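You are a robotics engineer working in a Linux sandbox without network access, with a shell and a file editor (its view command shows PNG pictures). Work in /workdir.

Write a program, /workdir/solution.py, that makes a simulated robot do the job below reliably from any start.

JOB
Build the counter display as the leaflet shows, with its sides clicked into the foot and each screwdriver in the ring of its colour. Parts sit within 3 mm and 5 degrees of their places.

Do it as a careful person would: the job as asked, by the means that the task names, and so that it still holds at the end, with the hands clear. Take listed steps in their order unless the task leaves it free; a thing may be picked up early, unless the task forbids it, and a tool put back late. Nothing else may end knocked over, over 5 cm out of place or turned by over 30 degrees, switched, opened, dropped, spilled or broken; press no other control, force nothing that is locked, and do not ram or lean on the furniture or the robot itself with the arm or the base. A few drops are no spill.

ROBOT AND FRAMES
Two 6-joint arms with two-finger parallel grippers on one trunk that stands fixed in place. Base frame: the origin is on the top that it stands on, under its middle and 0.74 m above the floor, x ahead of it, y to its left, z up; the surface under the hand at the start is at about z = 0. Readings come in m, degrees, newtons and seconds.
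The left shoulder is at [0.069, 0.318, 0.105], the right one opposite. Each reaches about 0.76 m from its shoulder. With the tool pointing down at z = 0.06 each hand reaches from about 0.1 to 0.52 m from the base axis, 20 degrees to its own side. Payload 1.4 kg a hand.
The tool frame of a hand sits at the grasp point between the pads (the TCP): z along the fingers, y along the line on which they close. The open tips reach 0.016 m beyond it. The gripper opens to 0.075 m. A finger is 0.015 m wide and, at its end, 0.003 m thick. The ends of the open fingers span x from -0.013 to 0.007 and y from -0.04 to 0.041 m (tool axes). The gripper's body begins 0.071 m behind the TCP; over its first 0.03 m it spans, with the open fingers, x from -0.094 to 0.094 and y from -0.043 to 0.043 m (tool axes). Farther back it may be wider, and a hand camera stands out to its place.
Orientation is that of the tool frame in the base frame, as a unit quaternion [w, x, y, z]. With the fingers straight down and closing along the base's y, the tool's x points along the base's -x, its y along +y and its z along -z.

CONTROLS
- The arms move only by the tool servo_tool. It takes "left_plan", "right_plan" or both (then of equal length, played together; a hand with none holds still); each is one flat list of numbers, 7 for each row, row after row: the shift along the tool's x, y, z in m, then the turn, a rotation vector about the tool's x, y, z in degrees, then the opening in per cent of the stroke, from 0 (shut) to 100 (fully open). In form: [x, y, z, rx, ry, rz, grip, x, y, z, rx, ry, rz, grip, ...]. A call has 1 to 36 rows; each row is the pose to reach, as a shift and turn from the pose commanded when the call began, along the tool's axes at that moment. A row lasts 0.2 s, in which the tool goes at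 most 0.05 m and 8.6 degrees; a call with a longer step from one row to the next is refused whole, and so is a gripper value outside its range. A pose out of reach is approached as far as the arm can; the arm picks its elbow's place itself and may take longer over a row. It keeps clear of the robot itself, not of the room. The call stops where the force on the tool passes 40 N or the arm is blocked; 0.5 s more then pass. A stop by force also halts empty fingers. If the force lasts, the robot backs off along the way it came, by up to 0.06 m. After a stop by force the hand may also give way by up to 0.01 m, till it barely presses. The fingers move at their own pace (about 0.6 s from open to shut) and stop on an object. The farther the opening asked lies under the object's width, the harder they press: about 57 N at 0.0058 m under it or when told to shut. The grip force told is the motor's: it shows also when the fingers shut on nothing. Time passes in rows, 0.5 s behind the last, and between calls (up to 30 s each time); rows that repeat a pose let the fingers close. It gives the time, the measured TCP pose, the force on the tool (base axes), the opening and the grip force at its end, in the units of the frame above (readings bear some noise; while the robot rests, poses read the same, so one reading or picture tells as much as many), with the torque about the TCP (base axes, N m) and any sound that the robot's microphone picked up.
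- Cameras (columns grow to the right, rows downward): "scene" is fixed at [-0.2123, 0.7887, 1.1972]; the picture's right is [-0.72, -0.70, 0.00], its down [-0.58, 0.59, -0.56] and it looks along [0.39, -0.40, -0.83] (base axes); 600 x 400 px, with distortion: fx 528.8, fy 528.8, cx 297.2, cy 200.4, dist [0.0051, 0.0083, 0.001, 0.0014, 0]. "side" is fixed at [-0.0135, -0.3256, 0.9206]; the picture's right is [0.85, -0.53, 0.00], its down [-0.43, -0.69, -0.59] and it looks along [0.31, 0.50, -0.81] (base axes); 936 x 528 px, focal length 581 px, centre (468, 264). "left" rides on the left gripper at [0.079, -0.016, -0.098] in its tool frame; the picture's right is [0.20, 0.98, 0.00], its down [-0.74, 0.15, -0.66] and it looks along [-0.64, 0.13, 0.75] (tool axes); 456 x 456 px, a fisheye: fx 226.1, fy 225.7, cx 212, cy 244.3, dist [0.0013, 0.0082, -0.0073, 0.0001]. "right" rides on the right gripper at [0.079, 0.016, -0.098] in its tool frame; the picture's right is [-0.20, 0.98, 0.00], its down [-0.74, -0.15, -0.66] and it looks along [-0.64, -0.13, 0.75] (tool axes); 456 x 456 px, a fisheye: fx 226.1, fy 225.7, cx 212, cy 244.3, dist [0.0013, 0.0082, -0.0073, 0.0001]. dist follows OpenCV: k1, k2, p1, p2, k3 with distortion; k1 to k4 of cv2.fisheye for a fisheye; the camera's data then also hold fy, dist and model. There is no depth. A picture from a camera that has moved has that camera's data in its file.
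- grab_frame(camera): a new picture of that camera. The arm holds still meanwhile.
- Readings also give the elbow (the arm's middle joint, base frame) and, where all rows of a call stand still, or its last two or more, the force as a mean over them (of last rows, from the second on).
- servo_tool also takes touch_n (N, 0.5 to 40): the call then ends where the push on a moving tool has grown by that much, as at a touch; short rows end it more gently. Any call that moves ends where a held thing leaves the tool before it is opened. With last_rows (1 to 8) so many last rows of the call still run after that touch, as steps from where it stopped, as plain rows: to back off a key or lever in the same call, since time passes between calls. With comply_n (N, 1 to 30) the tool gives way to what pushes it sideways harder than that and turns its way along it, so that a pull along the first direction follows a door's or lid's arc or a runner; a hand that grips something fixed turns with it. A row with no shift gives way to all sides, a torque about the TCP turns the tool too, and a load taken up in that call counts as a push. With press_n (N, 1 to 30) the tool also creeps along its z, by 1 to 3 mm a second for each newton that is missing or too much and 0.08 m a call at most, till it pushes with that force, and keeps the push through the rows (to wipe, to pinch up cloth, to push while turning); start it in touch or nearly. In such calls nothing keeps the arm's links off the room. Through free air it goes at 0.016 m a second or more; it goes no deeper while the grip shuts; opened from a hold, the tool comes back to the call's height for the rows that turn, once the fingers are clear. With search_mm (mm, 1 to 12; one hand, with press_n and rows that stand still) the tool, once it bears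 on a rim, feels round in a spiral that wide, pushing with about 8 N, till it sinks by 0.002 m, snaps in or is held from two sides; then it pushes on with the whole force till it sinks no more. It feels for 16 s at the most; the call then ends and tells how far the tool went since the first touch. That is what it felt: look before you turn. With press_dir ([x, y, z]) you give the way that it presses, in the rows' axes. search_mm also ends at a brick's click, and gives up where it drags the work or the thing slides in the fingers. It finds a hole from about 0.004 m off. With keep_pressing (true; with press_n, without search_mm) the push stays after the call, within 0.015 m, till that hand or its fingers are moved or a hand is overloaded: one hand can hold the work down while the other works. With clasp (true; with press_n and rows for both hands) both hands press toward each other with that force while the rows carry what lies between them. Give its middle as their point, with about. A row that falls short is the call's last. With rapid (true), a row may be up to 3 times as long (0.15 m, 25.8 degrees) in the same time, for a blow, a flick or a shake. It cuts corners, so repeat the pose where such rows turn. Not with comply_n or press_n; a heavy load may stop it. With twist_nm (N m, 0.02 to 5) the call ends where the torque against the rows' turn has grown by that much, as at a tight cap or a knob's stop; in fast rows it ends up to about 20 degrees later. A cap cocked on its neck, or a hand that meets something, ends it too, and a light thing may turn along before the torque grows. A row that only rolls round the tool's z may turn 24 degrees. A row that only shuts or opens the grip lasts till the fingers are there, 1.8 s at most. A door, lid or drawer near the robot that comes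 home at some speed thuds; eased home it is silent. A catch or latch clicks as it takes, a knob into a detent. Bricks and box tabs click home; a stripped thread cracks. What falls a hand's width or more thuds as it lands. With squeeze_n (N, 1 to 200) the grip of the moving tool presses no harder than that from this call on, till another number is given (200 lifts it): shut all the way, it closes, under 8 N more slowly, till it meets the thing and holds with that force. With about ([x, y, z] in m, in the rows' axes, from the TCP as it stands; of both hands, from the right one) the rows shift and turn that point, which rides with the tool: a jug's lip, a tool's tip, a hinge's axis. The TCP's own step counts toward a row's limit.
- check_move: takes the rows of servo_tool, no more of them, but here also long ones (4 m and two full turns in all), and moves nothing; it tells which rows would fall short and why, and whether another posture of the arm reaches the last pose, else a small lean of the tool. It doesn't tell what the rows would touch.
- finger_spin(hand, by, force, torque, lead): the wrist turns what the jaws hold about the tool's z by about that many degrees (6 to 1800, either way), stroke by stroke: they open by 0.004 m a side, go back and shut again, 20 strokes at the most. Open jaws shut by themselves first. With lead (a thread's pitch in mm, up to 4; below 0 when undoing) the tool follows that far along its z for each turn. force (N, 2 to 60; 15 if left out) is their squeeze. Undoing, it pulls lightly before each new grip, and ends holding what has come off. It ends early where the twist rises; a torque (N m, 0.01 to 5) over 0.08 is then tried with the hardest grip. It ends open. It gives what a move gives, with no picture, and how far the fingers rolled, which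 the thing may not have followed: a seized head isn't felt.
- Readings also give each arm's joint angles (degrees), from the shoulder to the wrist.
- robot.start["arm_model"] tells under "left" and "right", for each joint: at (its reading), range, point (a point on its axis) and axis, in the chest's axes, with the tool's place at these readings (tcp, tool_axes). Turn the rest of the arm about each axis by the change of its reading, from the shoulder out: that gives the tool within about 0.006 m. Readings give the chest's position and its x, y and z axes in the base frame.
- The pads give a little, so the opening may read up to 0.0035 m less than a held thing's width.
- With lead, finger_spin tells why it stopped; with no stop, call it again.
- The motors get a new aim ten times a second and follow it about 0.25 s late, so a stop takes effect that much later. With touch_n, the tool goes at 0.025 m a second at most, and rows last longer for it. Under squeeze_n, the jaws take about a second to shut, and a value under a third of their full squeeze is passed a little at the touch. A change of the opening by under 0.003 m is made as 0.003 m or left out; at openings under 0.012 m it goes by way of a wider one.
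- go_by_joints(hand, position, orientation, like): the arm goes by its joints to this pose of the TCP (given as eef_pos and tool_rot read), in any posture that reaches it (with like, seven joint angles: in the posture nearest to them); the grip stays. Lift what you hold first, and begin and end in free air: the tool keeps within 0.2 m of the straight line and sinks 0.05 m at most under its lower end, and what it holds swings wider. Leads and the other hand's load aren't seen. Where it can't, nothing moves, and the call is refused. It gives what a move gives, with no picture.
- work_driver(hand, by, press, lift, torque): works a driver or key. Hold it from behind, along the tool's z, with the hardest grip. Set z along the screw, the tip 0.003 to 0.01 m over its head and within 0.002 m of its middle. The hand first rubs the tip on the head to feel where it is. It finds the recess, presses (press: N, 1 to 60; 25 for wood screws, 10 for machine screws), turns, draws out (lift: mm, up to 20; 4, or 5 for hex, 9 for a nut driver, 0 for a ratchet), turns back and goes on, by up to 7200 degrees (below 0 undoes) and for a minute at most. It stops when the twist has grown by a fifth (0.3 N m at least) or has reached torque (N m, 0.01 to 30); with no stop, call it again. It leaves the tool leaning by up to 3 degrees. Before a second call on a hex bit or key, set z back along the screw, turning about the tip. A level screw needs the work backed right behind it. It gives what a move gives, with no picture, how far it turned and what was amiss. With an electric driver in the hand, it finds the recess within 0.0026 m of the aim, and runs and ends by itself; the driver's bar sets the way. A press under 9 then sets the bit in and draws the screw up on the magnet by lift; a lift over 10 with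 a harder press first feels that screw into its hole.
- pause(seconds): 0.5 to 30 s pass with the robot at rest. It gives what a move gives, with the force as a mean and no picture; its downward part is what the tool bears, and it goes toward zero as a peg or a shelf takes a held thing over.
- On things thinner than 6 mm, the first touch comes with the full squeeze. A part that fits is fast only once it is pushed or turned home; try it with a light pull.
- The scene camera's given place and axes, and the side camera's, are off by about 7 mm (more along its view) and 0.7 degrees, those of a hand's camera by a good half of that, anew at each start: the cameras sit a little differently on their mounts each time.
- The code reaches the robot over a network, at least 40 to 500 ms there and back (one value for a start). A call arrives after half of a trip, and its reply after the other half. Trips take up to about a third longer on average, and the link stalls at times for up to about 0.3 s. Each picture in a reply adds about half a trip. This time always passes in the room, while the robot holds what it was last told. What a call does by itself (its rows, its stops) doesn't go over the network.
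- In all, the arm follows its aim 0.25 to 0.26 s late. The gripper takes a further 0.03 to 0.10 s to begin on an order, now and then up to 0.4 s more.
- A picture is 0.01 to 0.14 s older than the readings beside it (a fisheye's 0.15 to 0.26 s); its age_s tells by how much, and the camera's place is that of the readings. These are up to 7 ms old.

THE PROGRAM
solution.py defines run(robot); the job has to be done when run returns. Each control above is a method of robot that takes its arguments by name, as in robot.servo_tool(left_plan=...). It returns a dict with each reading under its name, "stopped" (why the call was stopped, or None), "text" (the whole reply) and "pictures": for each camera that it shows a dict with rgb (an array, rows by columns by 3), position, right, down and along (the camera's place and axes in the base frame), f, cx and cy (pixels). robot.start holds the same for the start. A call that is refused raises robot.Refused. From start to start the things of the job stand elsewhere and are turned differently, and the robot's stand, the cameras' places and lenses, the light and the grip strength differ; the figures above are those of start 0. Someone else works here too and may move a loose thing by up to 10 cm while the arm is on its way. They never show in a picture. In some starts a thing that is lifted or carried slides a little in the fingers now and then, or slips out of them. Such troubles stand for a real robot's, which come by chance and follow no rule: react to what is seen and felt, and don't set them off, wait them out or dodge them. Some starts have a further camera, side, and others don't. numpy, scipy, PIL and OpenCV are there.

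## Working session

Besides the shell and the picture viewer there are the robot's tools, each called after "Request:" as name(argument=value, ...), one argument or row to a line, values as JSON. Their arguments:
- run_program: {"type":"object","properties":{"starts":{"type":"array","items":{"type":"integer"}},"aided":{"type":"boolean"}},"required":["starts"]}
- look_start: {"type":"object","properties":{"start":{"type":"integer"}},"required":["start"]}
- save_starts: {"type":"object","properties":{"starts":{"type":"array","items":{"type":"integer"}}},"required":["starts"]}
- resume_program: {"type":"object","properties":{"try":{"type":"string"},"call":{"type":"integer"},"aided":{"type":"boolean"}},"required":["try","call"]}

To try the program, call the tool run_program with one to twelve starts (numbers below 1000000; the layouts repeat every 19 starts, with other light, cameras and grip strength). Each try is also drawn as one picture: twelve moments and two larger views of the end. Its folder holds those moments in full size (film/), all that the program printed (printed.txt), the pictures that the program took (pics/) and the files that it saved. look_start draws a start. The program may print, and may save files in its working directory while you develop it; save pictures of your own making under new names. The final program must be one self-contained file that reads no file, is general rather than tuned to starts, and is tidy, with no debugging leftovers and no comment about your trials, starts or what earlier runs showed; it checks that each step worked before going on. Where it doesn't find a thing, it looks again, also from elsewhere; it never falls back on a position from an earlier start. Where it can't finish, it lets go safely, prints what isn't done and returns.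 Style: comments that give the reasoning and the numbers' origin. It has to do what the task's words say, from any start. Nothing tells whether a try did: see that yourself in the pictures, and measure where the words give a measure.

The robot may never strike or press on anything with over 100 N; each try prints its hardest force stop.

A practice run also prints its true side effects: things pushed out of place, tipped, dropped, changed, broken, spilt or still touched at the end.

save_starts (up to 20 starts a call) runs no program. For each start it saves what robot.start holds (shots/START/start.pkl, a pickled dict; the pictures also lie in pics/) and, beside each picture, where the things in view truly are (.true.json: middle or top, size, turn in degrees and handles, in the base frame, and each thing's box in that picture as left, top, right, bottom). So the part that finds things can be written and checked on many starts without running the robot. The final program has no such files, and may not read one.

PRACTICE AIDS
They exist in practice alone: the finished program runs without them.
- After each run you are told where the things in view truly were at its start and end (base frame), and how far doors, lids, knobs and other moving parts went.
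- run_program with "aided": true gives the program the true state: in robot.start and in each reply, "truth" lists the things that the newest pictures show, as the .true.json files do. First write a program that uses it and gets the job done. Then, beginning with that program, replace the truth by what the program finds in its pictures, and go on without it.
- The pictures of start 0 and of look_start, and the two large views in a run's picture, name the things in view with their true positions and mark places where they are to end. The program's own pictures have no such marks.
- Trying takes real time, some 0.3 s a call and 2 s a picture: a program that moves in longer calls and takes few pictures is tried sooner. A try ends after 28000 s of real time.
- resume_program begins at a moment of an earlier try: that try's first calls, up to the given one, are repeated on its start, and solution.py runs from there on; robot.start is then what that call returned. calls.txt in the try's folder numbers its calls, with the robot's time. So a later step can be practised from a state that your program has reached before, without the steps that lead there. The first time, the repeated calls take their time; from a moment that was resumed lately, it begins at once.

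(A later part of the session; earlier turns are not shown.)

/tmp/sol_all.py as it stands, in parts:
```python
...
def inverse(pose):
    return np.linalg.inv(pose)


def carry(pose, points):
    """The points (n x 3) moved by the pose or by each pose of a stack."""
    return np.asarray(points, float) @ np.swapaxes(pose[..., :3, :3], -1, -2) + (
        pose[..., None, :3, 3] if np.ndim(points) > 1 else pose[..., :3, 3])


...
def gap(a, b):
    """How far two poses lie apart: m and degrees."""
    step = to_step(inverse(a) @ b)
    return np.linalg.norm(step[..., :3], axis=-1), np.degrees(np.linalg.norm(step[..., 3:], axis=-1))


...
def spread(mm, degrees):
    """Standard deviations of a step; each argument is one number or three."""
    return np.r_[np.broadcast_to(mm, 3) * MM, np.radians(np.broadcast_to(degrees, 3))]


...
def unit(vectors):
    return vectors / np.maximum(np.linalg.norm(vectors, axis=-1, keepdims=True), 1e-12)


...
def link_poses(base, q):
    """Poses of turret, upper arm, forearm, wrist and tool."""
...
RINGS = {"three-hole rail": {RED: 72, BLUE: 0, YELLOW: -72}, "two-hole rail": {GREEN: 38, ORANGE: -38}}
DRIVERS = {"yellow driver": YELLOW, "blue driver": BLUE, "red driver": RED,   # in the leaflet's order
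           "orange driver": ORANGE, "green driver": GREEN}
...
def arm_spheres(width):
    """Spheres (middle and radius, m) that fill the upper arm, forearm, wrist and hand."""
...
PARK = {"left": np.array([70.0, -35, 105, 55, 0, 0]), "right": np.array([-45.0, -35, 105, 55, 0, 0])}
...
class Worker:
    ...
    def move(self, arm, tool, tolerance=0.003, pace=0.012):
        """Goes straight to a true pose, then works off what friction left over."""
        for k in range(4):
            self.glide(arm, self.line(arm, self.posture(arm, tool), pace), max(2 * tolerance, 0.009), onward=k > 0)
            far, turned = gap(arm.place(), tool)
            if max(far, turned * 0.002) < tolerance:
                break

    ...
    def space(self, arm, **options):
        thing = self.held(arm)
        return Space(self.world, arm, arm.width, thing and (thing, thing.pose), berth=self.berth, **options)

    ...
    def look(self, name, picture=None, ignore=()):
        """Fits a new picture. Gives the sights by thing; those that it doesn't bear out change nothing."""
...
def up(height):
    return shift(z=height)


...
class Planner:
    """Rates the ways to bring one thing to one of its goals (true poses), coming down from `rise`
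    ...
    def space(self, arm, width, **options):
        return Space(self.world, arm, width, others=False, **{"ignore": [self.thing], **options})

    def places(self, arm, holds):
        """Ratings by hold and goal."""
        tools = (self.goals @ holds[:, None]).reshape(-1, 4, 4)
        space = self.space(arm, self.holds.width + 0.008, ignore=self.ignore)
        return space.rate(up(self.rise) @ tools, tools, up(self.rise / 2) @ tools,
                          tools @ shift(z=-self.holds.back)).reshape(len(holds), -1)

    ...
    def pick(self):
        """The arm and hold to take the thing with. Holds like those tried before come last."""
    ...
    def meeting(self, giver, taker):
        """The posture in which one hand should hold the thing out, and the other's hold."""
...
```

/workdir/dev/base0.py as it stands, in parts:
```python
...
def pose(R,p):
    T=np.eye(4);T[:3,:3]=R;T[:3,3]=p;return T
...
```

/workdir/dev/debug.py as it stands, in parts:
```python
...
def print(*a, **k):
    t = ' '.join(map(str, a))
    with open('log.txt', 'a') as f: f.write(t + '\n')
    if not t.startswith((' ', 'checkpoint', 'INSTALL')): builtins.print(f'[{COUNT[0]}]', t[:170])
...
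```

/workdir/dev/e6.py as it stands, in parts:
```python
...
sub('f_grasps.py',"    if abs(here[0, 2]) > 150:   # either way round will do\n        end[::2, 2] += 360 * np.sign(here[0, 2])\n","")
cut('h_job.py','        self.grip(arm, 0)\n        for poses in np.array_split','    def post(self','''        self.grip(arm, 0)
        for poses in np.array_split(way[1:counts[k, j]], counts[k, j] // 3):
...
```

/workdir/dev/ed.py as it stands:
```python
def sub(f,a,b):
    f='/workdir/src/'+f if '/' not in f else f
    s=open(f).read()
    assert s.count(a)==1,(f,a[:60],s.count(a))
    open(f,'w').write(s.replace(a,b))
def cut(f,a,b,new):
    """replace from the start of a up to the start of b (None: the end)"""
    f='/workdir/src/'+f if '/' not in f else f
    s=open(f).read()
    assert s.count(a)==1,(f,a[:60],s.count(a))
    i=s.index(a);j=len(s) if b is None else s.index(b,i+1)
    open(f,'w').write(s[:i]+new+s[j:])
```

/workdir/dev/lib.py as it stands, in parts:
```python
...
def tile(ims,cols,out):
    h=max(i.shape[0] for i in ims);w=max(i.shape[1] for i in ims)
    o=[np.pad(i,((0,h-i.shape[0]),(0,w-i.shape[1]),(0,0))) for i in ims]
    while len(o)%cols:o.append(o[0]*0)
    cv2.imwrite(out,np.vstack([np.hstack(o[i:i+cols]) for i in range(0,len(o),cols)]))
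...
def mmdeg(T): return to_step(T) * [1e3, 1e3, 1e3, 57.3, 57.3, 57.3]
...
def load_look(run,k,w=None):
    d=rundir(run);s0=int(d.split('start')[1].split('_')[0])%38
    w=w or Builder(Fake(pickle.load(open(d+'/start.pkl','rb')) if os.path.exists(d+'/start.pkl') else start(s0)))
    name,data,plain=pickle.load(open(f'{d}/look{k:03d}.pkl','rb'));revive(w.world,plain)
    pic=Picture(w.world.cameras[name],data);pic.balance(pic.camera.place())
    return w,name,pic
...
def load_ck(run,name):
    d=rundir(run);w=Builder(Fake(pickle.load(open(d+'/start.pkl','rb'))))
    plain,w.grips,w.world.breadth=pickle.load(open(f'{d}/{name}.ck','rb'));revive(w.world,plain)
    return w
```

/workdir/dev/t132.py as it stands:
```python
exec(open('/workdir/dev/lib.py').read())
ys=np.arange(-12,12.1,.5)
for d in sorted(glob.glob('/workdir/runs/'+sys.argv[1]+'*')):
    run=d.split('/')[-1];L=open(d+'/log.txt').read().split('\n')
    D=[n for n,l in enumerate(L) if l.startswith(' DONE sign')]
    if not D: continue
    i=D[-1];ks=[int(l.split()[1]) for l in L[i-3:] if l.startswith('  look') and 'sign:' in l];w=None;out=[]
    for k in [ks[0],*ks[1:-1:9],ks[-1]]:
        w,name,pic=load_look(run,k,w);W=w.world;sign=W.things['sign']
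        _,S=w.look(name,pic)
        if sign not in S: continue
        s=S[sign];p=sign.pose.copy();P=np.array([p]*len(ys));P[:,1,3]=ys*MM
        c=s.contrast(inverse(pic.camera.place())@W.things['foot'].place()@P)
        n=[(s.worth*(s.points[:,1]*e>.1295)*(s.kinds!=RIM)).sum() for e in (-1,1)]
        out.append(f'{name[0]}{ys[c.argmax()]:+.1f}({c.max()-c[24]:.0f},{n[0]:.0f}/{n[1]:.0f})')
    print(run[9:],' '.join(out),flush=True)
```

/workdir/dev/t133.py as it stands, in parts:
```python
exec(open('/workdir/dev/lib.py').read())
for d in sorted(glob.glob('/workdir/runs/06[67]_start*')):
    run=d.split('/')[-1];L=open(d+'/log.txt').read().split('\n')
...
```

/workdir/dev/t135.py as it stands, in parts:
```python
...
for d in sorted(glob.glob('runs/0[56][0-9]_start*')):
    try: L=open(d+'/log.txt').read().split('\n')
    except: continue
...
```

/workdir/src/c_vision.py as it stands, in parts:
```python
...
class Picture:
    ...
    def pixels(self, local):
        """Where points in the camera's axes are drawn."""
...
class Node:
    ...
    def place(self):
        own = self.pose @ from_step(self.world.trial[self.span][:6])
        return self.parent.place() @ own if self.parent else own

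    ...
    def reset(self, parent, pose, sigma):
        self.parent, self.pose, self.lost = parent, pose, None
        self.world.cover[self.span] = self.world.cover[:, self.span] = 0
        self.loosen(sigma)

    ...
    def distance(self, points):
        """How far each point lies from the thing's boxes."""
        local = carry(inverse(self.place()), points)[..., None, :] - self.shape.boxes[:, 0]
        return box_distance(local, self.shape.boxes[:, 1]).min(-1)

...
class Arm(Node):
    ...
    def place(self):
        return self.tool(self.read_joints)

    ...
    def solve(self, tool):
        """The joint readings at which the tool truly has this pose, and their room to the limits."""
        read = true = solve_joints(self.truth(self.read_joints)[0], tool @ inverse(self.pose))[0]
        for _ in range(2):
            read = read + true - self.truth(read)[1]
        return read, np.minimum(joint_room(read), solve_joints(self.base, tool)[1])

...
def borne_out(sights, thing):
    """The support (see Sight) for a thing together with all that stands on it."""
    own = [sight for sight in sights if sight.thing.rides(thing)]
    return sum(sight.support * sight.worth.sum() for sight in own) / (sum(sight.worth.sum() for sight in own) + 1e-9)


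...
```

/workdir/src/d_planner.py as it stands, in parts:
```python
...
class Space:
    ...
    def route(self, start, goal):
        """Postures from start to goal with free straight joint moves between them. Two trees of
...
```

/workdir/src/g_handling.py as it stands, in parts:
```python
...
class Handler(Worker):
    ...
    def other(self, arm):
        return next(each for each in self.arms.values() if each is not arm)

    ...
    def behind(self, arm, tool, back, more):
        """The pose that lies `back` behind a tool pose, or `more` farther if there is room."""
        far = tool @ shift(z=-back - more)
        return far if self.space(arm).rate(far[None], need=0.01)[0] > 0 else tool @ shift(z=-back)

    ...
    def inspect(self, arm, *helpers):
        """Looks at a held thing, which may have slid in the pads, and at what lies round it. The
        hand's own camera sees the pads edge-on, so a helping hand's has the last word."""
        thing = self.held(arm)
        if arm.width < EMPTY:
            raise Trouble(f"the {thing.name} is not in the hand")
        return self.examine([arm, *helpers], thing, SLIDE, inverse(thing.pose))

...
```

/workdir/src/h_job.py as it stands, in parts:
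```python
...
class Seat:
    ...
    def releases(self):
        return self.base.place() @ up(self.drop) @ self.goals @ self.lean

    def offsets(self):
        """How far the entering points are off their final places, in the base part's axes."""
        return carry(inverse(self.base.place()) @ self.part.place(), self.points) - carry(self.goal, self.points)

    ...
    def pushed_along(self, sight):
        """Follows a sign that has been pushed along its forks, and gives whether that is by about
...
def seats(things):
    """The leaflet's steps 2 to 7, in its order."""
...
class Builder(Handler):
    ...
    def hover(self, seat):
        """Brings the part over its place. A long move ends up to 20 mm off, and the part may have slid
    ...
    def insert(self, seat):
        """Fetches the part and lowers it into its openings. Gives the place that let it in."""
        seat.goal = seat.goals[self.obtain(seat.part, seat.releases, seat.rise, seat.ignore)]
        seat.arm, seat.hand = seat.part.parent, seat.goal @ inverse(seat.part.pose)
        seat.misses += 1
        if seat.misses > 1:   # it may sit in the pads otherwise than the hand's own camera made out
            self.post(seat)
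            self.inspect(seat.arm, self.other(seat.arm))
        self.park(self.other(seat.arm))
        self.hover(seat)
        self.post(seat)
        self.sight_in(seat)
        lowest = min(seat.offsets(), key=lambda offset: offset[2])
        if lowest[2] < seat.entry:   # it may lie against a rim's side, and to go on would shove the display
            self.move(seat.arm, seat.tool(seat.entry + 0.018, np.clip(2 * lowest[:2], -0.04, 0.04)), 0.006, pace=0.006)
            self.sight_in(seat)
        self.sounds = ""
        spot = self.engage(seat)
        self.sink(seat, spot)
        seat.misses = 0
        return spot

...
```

```bash
cd /workdir; cat > dev/t136.py <<'E'
exec(open('/workdir/dev/lib.py').read())
for d in sorted(glob.glob('/workdir/runs/06[67]_start*')):
    run=d.split('/')[-1];L=open(d+'/log.txt').read().split('\n')
    if ' REVIEW' not in L: continue
    i=L.index(' REVIEW');k=[int(l.split()[1]) for l in L[i:] if l.startswith('  look')][0]
    w,name,pic=load_look(run,k);W=w.world;sign=W.things['sign'];seat=w.seats[4]
    seat.goal=seat.goals[gap(seat.goals,sign.pose)[1].argmin()]
    sign.reset(sign.parent,sign.pose,spread(0.2,0.1))
    _,S=w.look(name,pic);print(run,seat.pushed_along(S[sign]),seat.offsets()[:,1].mean()*1e3)
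# the wrong refit
w,n1,p1=load_look('067_start150',133);_,n2,p2=load_look('067_start150',134,w);load_look('067_start150',133,w)
P={n1:p1,n2:p2};w.snap=lambda n:P[n];W=w.world;t=W.things['yellow driver'];p0=t.pose.copy()
for _ in range(3):
    load_look('067_start150',133,w);v=w.inspect(W.arms['left'],W.arms['right']);print(mmdeg(t.pose@inverse(p0)),[borne_out(s,t) for s in v])
E
python3 dev/t136.py &
cat > dev/t137.py <<'E'
exec(open('/workdir/dev/lib.py').read())
def put(arm,q): arm.read_joints=np.array(q,float);arm.read=arm.aim=arm.command=link_poses(arm.base,arm.read_joints)[-1]
for d in sorted(glob.glob('/workdir/runs/06[07]_start*')):
    run=d.split('/')[-1]
    if not os.path.exists(d+'/two.ck'): continue
    w=load_ck(run,'two');W=w.world;seat=w.seats[4];sign=seat.part;t0=time.time();log=[]
    for a in W.arms.values(): put(a,PARK[a.name])
    def travel(arm,q):
        t=time.time();way=w.space(arm).route(arm.read_joints,q);log.append(f'{len(way)}/{time.time()-t:.0f}s');put(arm,q)
    w.travel=travel
    try:
        pl=Planner(W,sign,seat.releases(),seat.rise);arm,hold=pl.pick()
        put(arm,arm.solve(up(.042)@sign.place()@hold)[0]);sign.reset(arm,inverse(hold),np.zeros(6));arm.width=.0045
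        for _ in range(3):
            pl=Planner(W,sign,seat.releases(),seat.rise);r=pl.places(arm,inverse(sign.pose)[None])[0]
            if r.max()>.05: break
            q,hold=pl.meeting(arm,w.other(arm));travel(arm,q);t=w.other(arm);put(t,t.solve(sign.place()@hold)[0]);sign.reset(t,inverse(hold),np.zeros(6));t.width=.0045;put(arm,PARK[arm.name]);arm=t;log.append('meet')
        seat.goal=seat.goals[r.argmax()];seat.arm=arm;w.hover(seat)
        o=seat.offsets().mean(0)*1e3
        tool=seat.tool(0);sign.reset(seat.base,seat.goal,seat.loose);arm.width=.035
        print(run,arm.name,log,o.round(),'back',round(gap(w.behind(arm,tool,.06,.03),tool)[0]*1e3),round(time.time()-t0),flush=True)
    except Trouble as e: print(run,'TROUBLE',e,log,flush=True)
E
python3 dev/t137.py; wait
```

```text
060_start139 right ['5/2s', 'meet', '2/0s'] [  0.   0. 101.] back 90 6
060_start140 right ['2/0s'] [  0.   0. 101.] back 60 0
060_start141 right ['3/1s', 'meet', '2/0s'] [  0.   0. 101.] back 90 5
060_start142 left ['3/1s', 'meet', '2/0s'] [  0.  -0. 101.] back 90 5
060_start143 right ['4/1s'] [-20.   0.  64.] back 90 3
060_start145 right ['3/2s', 'meet', '2/0s'] [-20.   0. 101.] back 90 5
060_start146 right ['3/3s', 'meet', '2/0s'] [ -0.  -0. 101.] back 90 7
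066_start141 True -4.946901523941061
067_start150 False 0.8250727209178077
067_start151 False -0.5763576072089494
067_start152 False -0.6883792587164816
067_start154 False -0.6479338178996819
067_start155 False -0.34107820339338013
067_start157 False 0.13196134064122345
067_start158 False -1.371573594056541
067_start159 False -0.19551871378845065
067_start160 False 0.4609730147934754
067_start161 False 0.8405122065432702
067_start162 False -0.18816958632877911
[-0.4  -0.3  -0.29 -0.6  -0.6  -0.09] [np.float64(0.5581272958564649), np.float64(0.5076961230503813)]
[-0.22 -0.22 -0.43 -0.07 -1.21 -0.07] [np.float64(0.5565181048562396), np.float64(0.4975415341716467)]
[-0.24 -0.23 -0.41 -0.1  -1.17  0.01] [np.float64(0.5532416775852927), np.float64(0.48962855586851994)]
060_start147 right ['3/1s', 'meet', '2/0s', 'meet', '2/0s'] [-0. -0. 89.] back 90 5
060_start148 right ['2/0s', 'meet', '2/0s'] [ -0.  -0. 101.] back 90 3
060_start149 right ['4/1s', 'meet', '2/0s'] [  0.   0. 101.] back 90 4
060_start156 right ['4/3s', 'meet', '2/0s'] [  0.   0. 101.] back 90 6
067_start150 right ['3/1s', 'meet', '2/0s', 'meet', '2/0s'] [-0. -0. 89.] back 90 5
067_start151 right ['2/0s'] [-0. -0. 89.] back 90 0
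067_start152 right ['2/0s', 'meet', '2/0s', 'meet', '2/0s'] [-20.   0. 101.] back 90 4
067_start153 right ['3/1s', 'meet', '2/0s'] [  0.  -0. 101.] back 90 3
067_start154 right ['4/1s', 'meet', '2/0s'] [  0.   0. 101.] back 90 3
067_start155 right ['3/0s', 'meet', '2/0s', 'meet', '2/0s'] [ 0.  0. 77.] back 90 5
067_start157 right ['3/2s'] [-20.   0.  89.] back 90 2
067_start158 right ['3/1s', 'meet', '2/0s'] [  0.   0. 101.] back 90 3
067_start159 left ['3/1s', 'meet', '2/0s'] [  0.  -0. 101.] back 90 3
067_start160 right ['3/1s', 'meet', '2/0s'] [  0.   0. 101.] back 90 3
067_start161 left ['2/0s', 'meet', '2/0s'] [  0.  -0. 101.] back 90 2
067_start162 right ['3/0s', 'meet', '2/0s', 'meet', '2/0s'] [-0. -0. 77.] back 90 4
```

```bash
cd /workdir; python3 - <<'E'
exec(open('dev/ed.py').read())
sub('h_job.py','''        if lowest[2] < seat.entry:   # it may lie against a rim's side, and to go on would shove the display
            self.move(seat.arm, seat.tool(seat.entry + 0.018, np.clip(2 * lowest[:2], -0.04, 0.04)), 0.006, pace=0.006)
''','''        if lowest[2] < seat.entry + 0.004:   # it may lie against a rim's side, and to go on would shove the display
            self.move(seat.arm, seat.tool(seat.entry + 0.018, np.clip(1.5 * lowest[:2], -0.04, 0.04)), 0.006, pace=0.006)
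''')
E
dev/build.sh dev/x0.py
```

```text
(no output)
```

Request:
run_program(
  starts=[172,179],
)

```text
start 172: the program ran to its end; ended at 1202 s after 494 calls; force stops 0; side effects: none; picture: runs/068_start172/film.png
truly, at the start (base frame, m): display foot middle [0.326, 0.371, 0.013], turned -96.0 degrees; display sign middle [0.284, 0.012, 0.06], turned -7.0 degrees; green stubby screwdriver middle [0.209, 0.505, 0.013], turned 6.0 degrees; orange stubby screwdriver middle [0.229, 0.685, 0.013], turned 0.0 degrees; two-hole rail middle [0.132, 0.547, 0.007], turned 87.0 degrees; red screwdriver middle [0.369, 0.609, 0.013], turned 92.0 degrees; blue screwdriver middle [0.395, 0.694, 0.013], turned 90.0 degrees; yellow screwdriver middle [0.378, 0.544, 0.013], turned 91.0 degrees; three-hole rail middle [0.458, 0.354, 0.007], turned 91.0 degrees; stepped display side middle [0.261, 0.156, 0.101], turned -97.0 degrees; stepped display side middle [0.253, 0.086, 0.101], turned -97.0 degrees; clear model cover middle [0.425, -0.17, 0.012], turned -90.0 degrees; wide bronze bush middle [0.27, -0.25, 0.005], turned -90.0 degrees; ratchet model base middle [0.325, -0.42, 0.037], turned -90.0 degrees; toothed ratchet wheel middle [0.275, -0.16, 0.025], turned -90.0 degrees; display leaflet middle [0.612, 0.378, 0.133], turned -90.0 degrees
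truly, at the end (base frame, m): display foot middle [0.326, 0.371, 0.013], turned -96.0 degrees; display sign middle [0.376, 0.364, 0.216], turned -96.0 degrees; green stubby screwdriver middle [0.291, 0.412, 0.098], turned -100.0 degrees; orange stubby screwdriver middle [0.284, 0.337, 0.098], turned -117.0 degrees; two-hole rail middle [0.288, 0.374, 0.081], turned -96.0 degrees; red screwdriver middle [0.345, 0.44, 0.136], turned -114.0 degrees; blue screwdriver middle [0.337, 0.369, 0.136], turned -127.0 degrees; yellow screwdriver middle [0.33, 0.298, 0.136], turned -148.0 degrees; three-hole rail middle [0.338, 0.369, 0.129], turned -96.0 degrees; stepped display side middle [0.338, 0.48, 0.102], turned -96.0 degrees; stepped display side middle [0.314, 0.261, 0.102], turned -96.0 degrees; ratchet model base middle [0.325, -0.42, 0.037], turned -90.0 degrees; green model pawl middle [0.317, -0.623, 0.011], turned -82.0 degrees; wide bronze bush middle [0.27, -0.25, 0.005], turned -90.0 degrees; red model pawl middle [0.323, -0.733, 0.011], turned -98.0 degrees; toothed ratchet wheel middle [0.275, -0.16, 0.025], turned -90.0 degrees
truly, parts that move: brown mailer right inner wall turns from 90 (shut) to 0 (open) degrees: -0 at the start, -0 to -0 on the way, -0 at the end
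[180] The display is built.

start 179: the program ran to its end; ended at 1177 s after 534 calls; force stops 0; side effects: none; picture: runs/068_start179/film.png
truly, at the start (base frame, m): display foot middle [0.324, 0.364, 0.013], turned -83.0 degrees; display sign middle [0.317, 0.031, 0.06], turned 9.0 degrees; green stubby screwdriver middle [0.227, 0.57, 0.013], turned -10.0 degrees; orange stubby screwdriver middle [0.234, 0.697, 0.013], turned 5.0 degrees; two-hole rail middle [0.092, 0.485, 0.007], turned -66.0 degrees; red screwdriver middle [0.387, 0.621, 0.013], turned 98.0 degrees; blue screwdriver middle [0.373, 0.704, 0.013], turned 93.0 degrees; yellow screwdriver middle [0.386, 0.554, 0.013], turned 95.0 degrees; three-hole rail middle [0.46, 0.356, 0.007], turned -84.0 degrees; stepped display side middle [0.256, 0.163, 0.101], turned -81.0 degrees; stepped display side middle [0.266, 0.094, 0.101], turned -81.0 degrees; clear model cover middle [0.425, -0.17, 0.012], turned -90.0 degrees; wide bronze bush middle [0.27, -0.25, 0.005], turned -90.0 degrees; ratchet model base middle [0.325, -0.42, 0.037], turned -90.0 degrees; display leaflet middle [0.611, 0.328, 0.133], turned -92.0 degrees; toothed ratchet wheel middle [0.275, -0.16, 0.025], turned -90.0 degrees
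truly, at the end (base frame, m): display foot middle [0.324, 0.364, 0.013], turned -83.0 degrees; display sign middle [0.374, 0.366, 0.216], turned 97.0 degrees; green stubby screwdriver middle [0.283, 0.398, 0.098], turned -105.0 degrees; orange stubby screwdriver middle [0.291, 0.321, 0.098], turned -126.0 degrees; two-hole rail middle [0.287, 0.359, 0.081], turned -83.0 degrees; red screwdriver middle [0.326, 0.436, 0.136], turned -111.0 degrees; blue screwdriver middle [0.336, 0.364, 0.136], turned -123.0 degrees; yellow screwdriver middle [0.345, 0.293, 0.136], turned -128.0 degrees; three-hole rail middle [0.336, 0.365, 0.129], turned -83.0 degrees; stepped display side middle [0.31, 0.473, 0.102], turned -83.0 degrees; stepped display side middle [0.338, 0.255, 0.102], turned -83.0 degrees; ratchet model base middle [0.325, -0.42, 0.037], turned -90.0 degrees; green model pawl middle [0.317, -0.623, 0.011], turned -82.0 degrees; wide bronze bush middle [0.27, -0.25, 0.005], turned -90.0 degrees; red model pawl middle [0.323, -0.733, 0.011], turned -98.0 degrees; toothed ratchet wheel middle [0.275, -0.16, 0.025], turned -90.0 degrees
truly, parts that move: brown mailer right inner wall turns from 90 (shut) to 0 (open) degrees: -0 at the start, -0 to -0 on the way, -0 at the end
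[121] install: the blue driver is not where it was
[197] The display is built.
```

```bash
cd /workdir; for s in 172 179; do awk '/INSTALL sign/,/INSTALL yellow/' runs/068_start$s/log.txt | grep -v "  look" | cut -c1-130 | tail -22; grep REVIEWED runs/068_start$s/log.txt; done; sed -i 's/\[ks\[0\],\*ks\[1:-1:9\],ks\[-1\]\]/[ks[0],*ks[1:-1:int(sys.argv[2])],ks[-1]]/; s/out.append(f.{name\[0\]}/out.append(f'"'"'{k}{name[0]}/' dev/t132.py; python3 dev/t132.py 068_start179 1 & python3 dev/t132.py 068_start172 2 >/tmp/o.txt; wait; cat /tmp/o.txt
```

```text
   clamp w 0.0044 [ 0.1  0.  -1.5 -0.   0.3 -0. ]
     in hand w 0.0044 [-0.3 -0.3 -1.3 -0.   0.2 -0.4]
checkpoint sign_above call 236 time 581.8
     in hand w 0.0044 [ 0.9 -0.4 -3.8 -0.   0.4  0.1]
     seen [ 0.7 -5.7 77.5  1.5 -5.9 69.4] rot [-2.1  1.  -0.2]
     in hand w 0.0044 [ 0.9 -0.4 -3.3  0.2  0.5  0.3]
     seen [-1.1  0.9 38.9 -0.2  0.9 38.3] rot [-0.1  0.1 -0.2]
     bear (0,) [ 0.1  0.1 31.3  0.2  0.1 33.4] rot [ 0.5 -0.4 -0. ] F [2.4 3.2 0.1]
     in hand w 0.0044 [ 1.3 -0.5 -3.2  0.2  0.4  0.3]
     seen [-1.   0.4 31.  -0.8  0.4 33. ] rot [ 0.5 -0.5 -0.1]
     bear (4,) [-1.6 -6.2  8.9 -0.6 -6.5 -2.5] rot [-3.   1.3 -0.3] F [0.1 0.8 1.8]
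     in hand w 0.0044 [ 1.7 -0.6 -3.7  0.2  0.2 -0.1]
     seen [-0.2 -6.1 10.   0.4 -6.3  0. ] rot [-2.6  0.9 -0.2]
     bear (np.float64(0.0),) [ 0.9 -2.  15.   0.6 -2.  13.9] rot [-0.3 -0.   0.1] F [-1.5 -1.3 -2.3]
     bear (1.2,) [ 0.2 -0.9 -0.2  0.8 -0.9  0.4] rot [ 0.2 -0.2 -0.2] F [1.3 1.3 0. ]
     in hand w 0.0044 [ 1.7 -0.5 -3.5  0.2  0.4 -0.1]
     seen [ 0.3 -0.6 -0.6  0.4 -0.6 -0.4] rot [ 0.1 -0.2 -0. ]
checkpoint sign_in call 257 time 614.4
     confirm [ 0.2 -0.7 -0.4  0.2 -0.7 -0.4] rot [-0.  -0.4  0. ]
 DONE sign [ 0.  -0.7 -0.   0.  -0.7 -0. ] rot [-0. -0.  0.]
checkpoint sign call 264 time 635.0
INSTALL yellow driver t 635.0 call 264
 REVIEWED sign [ 0.  -0.7 -0.3 -0.2 -0.7 -0.1] []
   clamp w 0.0043 [-1.   0.  -1.2  0.   0.1 -0. ]
     in hand w 0.0043 [-0.7 -0.5 -0.9  0.2 -0.   0.1]
checkpoint sign_above call 225 time 496.0
     in hand w 0.0043 [ 1.2 -0.7 -0.8  0.1  0.7 -0.4]
     seen [-3.  -0.9 78.7 -0.8 -0.7 87.8] rot [ 2.4 -1.2  0.5]
     in hand w 0.0043 [ 1.5 -0.6 -1.4  0.1  0.4 -0.8]
     seen [-0.6 -0.2 38.6 -0.4 -0.2 38.2] rot [-0.1  0.6  0.1]
     bear (0,) [ 0.4 -0.1 31.6 -0.5 -0.1 31.5] rot [-0.   0.1 -0.2] F [ 0.6 -0.1  0.5]
     in hand w 0.0043 [ 1.7 -0.4 -1.2  0.2  0.5 -0.7]
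     seen [ 0.2 -0.4 31.4 -0.3 -0.4 31.6] rot [ 0.   0.  -0.1]
     bear (4,) [-1.8 -0.6  6.  -1.1 -0.6 11.3] rot [ 1.4 -1.7  0.2] F [-0.4 -1.1  0. ]
     in hand w 0.0043 [ 1.8 -0.5 -0.8  0.3  0.6 -0.9]
     seen [ 1.1 -1.   8.2 -0.1 -1.  12.3] rot [ 1.1 -1.4 -0.3]
     bear (np.float64(0.0),) [ 2.1 -0.9 11.2  0.8 -0.9 13.2] rot [ 0.5 -1.1 -0.3] F [ 0.1 -0.3 -0.1]
     bear (1.2,) [ 0.9 -0.1 -0.6  0.5 -0.1 -0.3] rot [ 0.1 -0.3 -0.1] F [-0.5  0.   1. ]
     in hand w 0.0043 [ 2.3 -0.6 -1.3  0.5  0.6 -0.8]
     seen [ 1.   0.5 -1.4  0.2  0.5 -1. ] rot [ 0.1 -0.4 -0.2]
checkpoint sign_in call 241 time 517.1
     confirm [ 0.2  0.4 -0.9  0.2  0.4 -0.9] rot [0.  0.8 0. ]
 DONE sign [-0.   0.4  0.  -0.   0.4  0. ] rot [-0. -0.  0.]
checkpoint sign call 247 time 534.9
INSTALL yellow driver t 534.9 call 247
 REVIEWED sign [ 0.8 -1.3 -0.3 -1.3 -1.3 -0. ] []
179 95l+0.5(1,25/24) 111l-2.0(8,0/32) 112r-3.0(16,15/34) 113l-1.5(5,0/35) 114r-3.5(16,15/34) 115l-1.5(4,0/35) 116r-3.5(16,15/34) 117l-2.0(8,0/30) 118r-3.5(16,0/34) 122l-2.0(6,19/0) 123l-1.5(6,19/0) 131l-3.5(6,15/16) 132r-3.5(10,16/15) 133l-2.0(5,17/18) 134r-3.0(9,14/16) 135l-2.0(2,19/20) 136r-3.0(9,11/16) 137l-2.0(6,13/21) 138r-3.0(8,14/16) 139l-4.0(2,5/0) 140l-4.0(2,5/0) 145l-4.5(7,9/15) 146r-12.0(15,21/0) 147l-5.0(11,14/16) 148r-12.0(1,16/0) 149l-5.0(11,15/16) 150r-1.0(0,16/0) 151l-4.5(12,17/17) 152r-11.0(3,13/0) 153l-3.5(27,33/15) 154r-3.0(1,9/0) 170l-2.0(17,36/6) 171r-2.5(11,0/20) 172l-2.0(14,35/0) 173r-3.0(12,0/21) 174l-2.0(12,34/0) 175r-2.5(11,0/21) 176l-2.5(22,31/23) 177r-3.0(13,6/21) 184l-2.5(3,6/0) 188l-2.5(17,31/25) 189r+12.0(4,14/0) 190l-3.0(18,21/24) 191r-5.5(3,14/0) 192l-3.0(15,17/24) 193r-5.5(3,14/0) 194l-2.5(4,6/20) 195r-5.5(3,14/0) 196r-4.0(8,9/15) 197l-3.0(13,26/0)
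172 98l-0.5(1,33/35) 99l-10.0(0,0/0) 101l-7.0(0,0/0) 104l-5.5(0,0/0) 106r+0.0(0,36/16) 108r+0.0(0,36/15) 110r+0.0(0,36/11) 112r+0.0(0,36/11) 120r-0.5(0,34/15) 122r-0.5(0,34/10) 124r-0.5(0,34/11) 126r-0.5(1,34/7) 128r+0.0(0,34/15) 130l-5.0(1,0/0) 135r-0.5(1,15/15) 137r+0.0(0,15/10) 139r-0.5(0,15/7) 141r+0.0(0,15/9) 160r-0.5(0,17/1) 162r-0.5(0,16/7) 164r-0.5(0,16/7) 166r-0.5(0,16/7) 173l-1.5(4,27/18) 177l-1.5(3,23/4) 180l-0.5(0,22/4)
```

```bash
cd /workdir; grep -n "def arm_spheres" -A32 src/b_shapes.py; awk '/INSTALL yellow/,/yellow_above/' runs/068_start179/log.txt | cut -c1-150; cat > dev/t138.py <<'E'
exec(open('/workdir/dev/lib.py').read())
run=sys.argv[1];w=None
for k in range(int(sys.argv[2]),int(sys.argv[3])+1):
    w,name,pic=load_look(run,k,w);W=w.world;arm=W.arms[name];sign=W.things['sign'];sp=w.space(arm)
    links=arm.links(arm.read_joints[None]);best=[]
    for i,(pose,S) in enumerate(zip(links[1:],sp.spheres)):
        P=carry(pose[0],S[:,:3]);d=sign.distance(P)-S[:,3];j=d.argmin();best.append((d[j],i,S[j],carry(inverse(W.things['foot'].place()),P[j])))
    d,i,s,p=min(best,key=lambda b:b[0]);print(k,name,arm.read_joints.round(),'gap',round(d*1e3),'link',i,(s*1e3).round(),'at',(p*1e3).round(),[round(b[0]*1e3) for b in best])
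E
python3 dev/t138.py 068_start179 95 112;python3 dev/t138.py 066_start141 105 108
```

```text
257:def arm_spheres(width):
258-    """Spheres (middle and radius, m) that fill the upper arm, forearm, wrist and hand."""
259-    upper = [(0, 0, z, 42) for z in (150, 210, 264)]
260-    fore = [(40, 0, 40, 38), *((x, 0, 60, 34) for x in (90, 130, 170, 210, 245))]
261-    wrist = [(0, 0, -40, 30), (0, 0, -74, 32), (45, 0, -74, 32), (75, 0, -74, 32)]
262-    hand = [(x, y, -82, 15) for x in (-80, -56, -32, -8) for y in (-30, -10, 10, 30)]
263-    hand += [(-44, 0, z, 30) for z in (-110, -135, -160)] + [(-80, 0, -103, 20)]
264-    hand += [(x, 0, -126, 13) for x in (0, 20, 40, 60)]
265-    for side in (-1, 1):
266-        for z, back, thick in [(13.5, -6, 4), (7, -12, 4.5), (0, -18, 5.2), (-8, -25, 6.6), (-17, -33, 9),
267-                               (-27, -42, 13), (-39, -53, 18), (-52, -70, 23), (-63, -94, 22)]:
268-            hand += [(x, side * (width / MM + thick) / 2, z, thick / 2)
269-                     for x in np.linspace(back + thick / 2, 7.5 - thick / 2, 4)]
270-    return [np.array(spheres) * MM for spheres in (upper, fore, wrist, hand)]
INSTALL yellow driver t 534.9 call 247
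 PICK yellow driver left at [ 6.  0. 56.] z [-0.98  0.   -0.17] x [-0.17  0.    0.98]
  look 96 left c250 t544 [ 0.5  0.7 -0.2 -0.4  0.1 -0.4] foot:0.61/97 first:0.98/53 three:0.62/8 two:0.72/43 yellow:0.94/82 blue:0.87/72 red:1.00/43 o
     found yellow 1.73 [391. 563.  13.]
  look 97 left c250 t544 [ 0.4 -0.   0.1 -0.  -0.   0. ] foot:0.56/97 first:0.98/53 three:0.88/8 two:0.72/43 yellow:0.94/82 blue:0.85/72 red:1.00/43 o
  look 98 left c252 t547 [ 0.1 -0.1  0.  -0.   0.   0. ] foot:0.54/98 first:0.96/49 three:0.75/8 two:0.78/46 yellow:0.93/82 blue:0.82/74 red:1.00/43 o
     found yellow 1.74 [391. 563.  13.]
  look 99 left c252 t547 [ 0.4  0.   0.1 -0.   0.   0. ] foot:0.53/98 first:0.96/49 three:1.00/8 two:0.78/46 yellow:0.95/82 blue:0.82/75 red:1.00/43 o
  look 100 left c254 t550 [ 0.2  0.3  0.  -0.   0.   0. ] two:0.25/8 foot:0.52/84 first:1.00/14 yellow:0.73/74 blue:0.92/76 red:0.93/40 orange:0.88/17
     found yellow 1.52 [391. 564.  13.]
  look 101 left c254 t550 [ 0.6 -0.  -0.  -0.  -0.  -0. ] two:0.25/8 foot:0.52/84 first:1.00/14 yellow:0.74/74 blue:0.94/76 red:0.93/40 orange:0.87/17
   clamp w 0.0277 [ 0.8  0.  -0.6  0.  -0.1  0. ]
  look 102 left c261 t559 [-0.6 -0.1  0.6 -0.  -0.1  0. ] foot:0.52/96 first:0.95/41 two:0.68/28 yellow:0.73/67 blue:0.82/84 red:0.99/48 orange:0.66/3
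     in hand w 0.0277 [ 1.5  0.1 -0.4 -0.3 -0.4 -0.3]
 LAY yellow driver [0.11 0.61 0.01]
  look 103 left c263 t567 [-0.9 -1.2 -0.2  0.3 -0.  -0.1] foot:0.63/53 first:0.82/50 two:0.77/19 yellow:0.75/66 orange:0.66/23 green:0.69/17
     in hand w 0.0277 [ 2.  -0.1 -1.2 -0.3 -0.5 -0.4]
     bear () [-103.4  365.4  -21.7] rot [ 15.7 -89.3  15.1] F [-0.7 -0.4  2.3]
  look 104 left c269 t576 [-0.5 -1.2  0.7 -0.1 -0.2 -0.3] foot:0.62/53 first:0.81/52 two:0.81/20 yellow:0.91/83 blue:0.75/9 orange:0.79/29 green:0.78/
     found yellow 1.7 [112. 609.  13.]
  look 105 left c269 t576 [-0.3 -0.1  0.2 -0.   0.  -0. ] foot:0.64/53 first:0.81/52 two:0.81/20 yellow:0.91/83 blue:0.75/9 orange:0.79/29 green:0.78/
 PICK yellow driver left at [ 7.  0. 58.] z [-0.94  0.   -0.34] x [ 0.34 -0.   -0.94]
  look 106 left c273 t591 [ 1.  -0.7  0.1 -0.7  0.   0.2] two:0.23/10 foot:0.76/76 rest:0.99/25 first:0.92/25 yellow:0.87/114 green:0.85/53
  look 107 left c275 t594 [ 0.1  0.3  0.2 -0.2  0.  -0.1] foot:0.75/47 rest:1.00/11 first:0.90/13 yellow:0.72/126 green:0.79/60
  look 108 left c277 t597 [ 0.8 -0.3  0.1 -0.1 -0.1 -0.1] foot:0.83/26 yellow:0.58/129 green:0.61/48
   clamp w 0.0281 [-0.2  0.   0.2  0.  -0.2 -0. ]
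  look 109 left c281 t602 [ 0.1 -0.5  0.1 -0.4  0.1 -0.1] foot:0.74/52 rest:1.00/16 first:0.95/16 yellow:0.60/103 green:0.89/65
     refit yellow driver
  look 110 left c281 t602 [ 0.3 -0.  -0.3 -0.1 -0.  -0.1] foot:0.74/52 rest:1.00/16 first:0.95/16 yellow:0.67/113 green:0.89/65
     in hand w 0.0281 [-0.9 -0.2  0.6 -0.4 -1.6  1. ]
checkpoint yellow_above call 286 time 630.3
95 left [ 22. -24.  77.  73.  17.  24.] gap 91 link 3 [ 6. 18. 14.  2.] at [-17.  10. 338.] [313, 317, 247, 91]
96 left [43. 17. 98. 50.  3. 40.] gap 13 link 3 [-56. -30. -82.  15.] at [ 64. 150. 145.] [193, 20, 17, 13]
97 left [43. 17. 98. 50.  3. 40.] gap 13 link 3 [-56. -30. -82.  15.] at [ 65. 151. 147.] [193, 22, 18, 13]
98 left [43. 17. 99. 50.  4. 40.] gap 13 link 3 [-56. -30. -82.  15.] at [ 65. 149. 145.] [192, 19, 16, 13]
99 left [43. 17. 99. 50.  4. 40.] gap 12 link 3 [-56. -30. -82.  15.] at [ 65. 148. 145.] [192, 19, 16, 12]
100 left [ 42.  20. 102.  43.   4.  40.] gap 11 link 1 [245.   0.  60.  34.] at [ 37. 174. 265.] [178, 11, 17, 19]
101 left [ 42.  20. 102.  43.   4.  40.] gap 10 link 1 [245.   0.  60.  34.] at [ 38. 173. 265.] [178, 10, 17, 19]
102 left [43. 19. 96. 51.  5. 40.] gap 19 link 3 [-32. -30. -82.  15.] at [ 48. 154. 137.] [181, 20, 21, 19]
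103 left [ 91.   3. 117.  51.   7.  67.] gap 224 link 3 [-80. -30. -82.  15.] at [-166.  235.  140.] [274, 257, 263, 224]
104 left [ 92.   2. 117.  51.   8.  68.] gap 227 link 3 [-80. -30. -82.  15.] at [-169.  234.  144.] [275, 261, 266, 227]
105 left [ 92.   2. 117.  51.   8.  68.] gap 227 link 3 [-80. -30. -82.  15.] at [-170.  233.  143.] [275, 261, 267, 227]
106 left [123.  -3. 117.  62.  19. -80.] gap 281 link 3 [  88.  -15. -104.   22.] at [-227.  257.  228.] [285, 324, 381, 281]
107 left [119.  -1. 125.  48.  19. -86.] gap 272 link 3 [  88.  -15. -104.   22.] at [-211.  267.  182.] [286, 321, 366, 272]
108 left [116.   4. 130.  40.  19. -89.] gap 263 link 3 [  88.  -15. -104.   22.] at [-198.  273.  148.] [288, 319, 355, 263]
109 left [115.   1. 126.  47.  19. -89.] gap 236 link 3 [146.   3.  59.   8.] at [-89. 291.  40.] [286, 318, 355, 236]
110 left [115.   1. 126.  47.  19. -89.] gap 237 link 3 [144.   5.  63.   8.] at [-89. 288.  35.] [286, 318, 354, 237]
111 left [ 26. -27.  94.  57.  52.  35.] gap 17 link 3 [45. 15. 40.  3.] at [ 28. -67. 275.] [316, 258, 189, 17]
112 right [ 48.  31.  57.  29. -23.  46.] gap 34 link 3 [-4. 19. 14.  2.] at [  23. -150.  290.] [447, 248, 183, 34]
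105 left [43. 16. 99. 50.  3. 39.] gap 10 link 3 [-56. -30. -82.  15.] at [ 63. 148. 149.] [197, 21, 15, 10]
106 left [ 42.  17. 100.  49.   3.  40.] gap 13 link 3 [-56. -30. -82.  15.] at [ 64. 147. 143.] [194, 17, 14, 13]
107 left [ 42.  20. 104.  42.   3.  40.] gap 9 link 1 [245.   0.  60.  34.] at [ 35. 171. 264.] [182, 9, 15, 18]
108 left [42. 18. 99. 48.  4. 40.] gap 15 link 1 [245.   0.  60.  34.] at [ 34. 172. 294.] [189, 15, 16, 18]
```

```bash
cd /workdir; cat > dev/t139.py <<'E'
exec(open('/workdir/dev/lib.py').read())
ims=[]
for spec in sys.argv[1:]:
    run,k=spec.split(':');w,name,pic=load_look(run,int(k));W=w.world;w.look(name,pic);eye=pic.camera.place()
    im=cv2.resize((255*(pic.data['rgb']/255.)**.6).astype('uint8')[...,::-1],None,fx=3,fy=3,interpolation=cv2.INTER_CUBIC);allp=[]
    for arm in W.arms.values():
        if arm.name==name: continue
        links=arm.links(arm.read_joints[None])
        for i,(pose,S) in enumerate(zip(links[1:],arm_spheres(arm.width))):
            for s in S[S[:,3]>.012]:
                c=carry(inverse(eye)@pose[0],s[:3]);u=unit(np.cross(c,[0,1,.1]));v=unit(np.cross(c,u));a=np.linspace(0,6.3,40)[:,None]
                px=pic.pixels(c+s[3]*(np.cos(a)*u+np.sin(a)*v))*3+1
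                if i>=2: allp.append(px.mean(0))
                cv2.polylines(im,[px.astype(np.int32)],True,[(0,0,255),(0,255,255),(0,255,0),(255,100,0)][i],1)
    m=np.clip(np.mean(allp[:6],0).astype(int),300,np.array(im.shape[1::-1])-300);ims.append(im[m[1]-300:m[1]+300,m[0]-300:m[0]+300][::-1,::-1])
tile(ims,2,'/workdir/v/a.png')
E
grep -n "MEET" -A8 runs/068_start179/log.txt | grep look | cut -c1-30 | head; python3 dev/t139.py 068_start179:81 068_start179:82 068_start172:82 067_start153:106
```

```text
196-  look 78 left c202 t448 [
198-  look 79 left c206 t456 [
199-  look 80 right c207 t456 
201-  look 81 right c208 t456 
202-  look 82 right c210 t461 
203-  look 83 right c212 t464 
```

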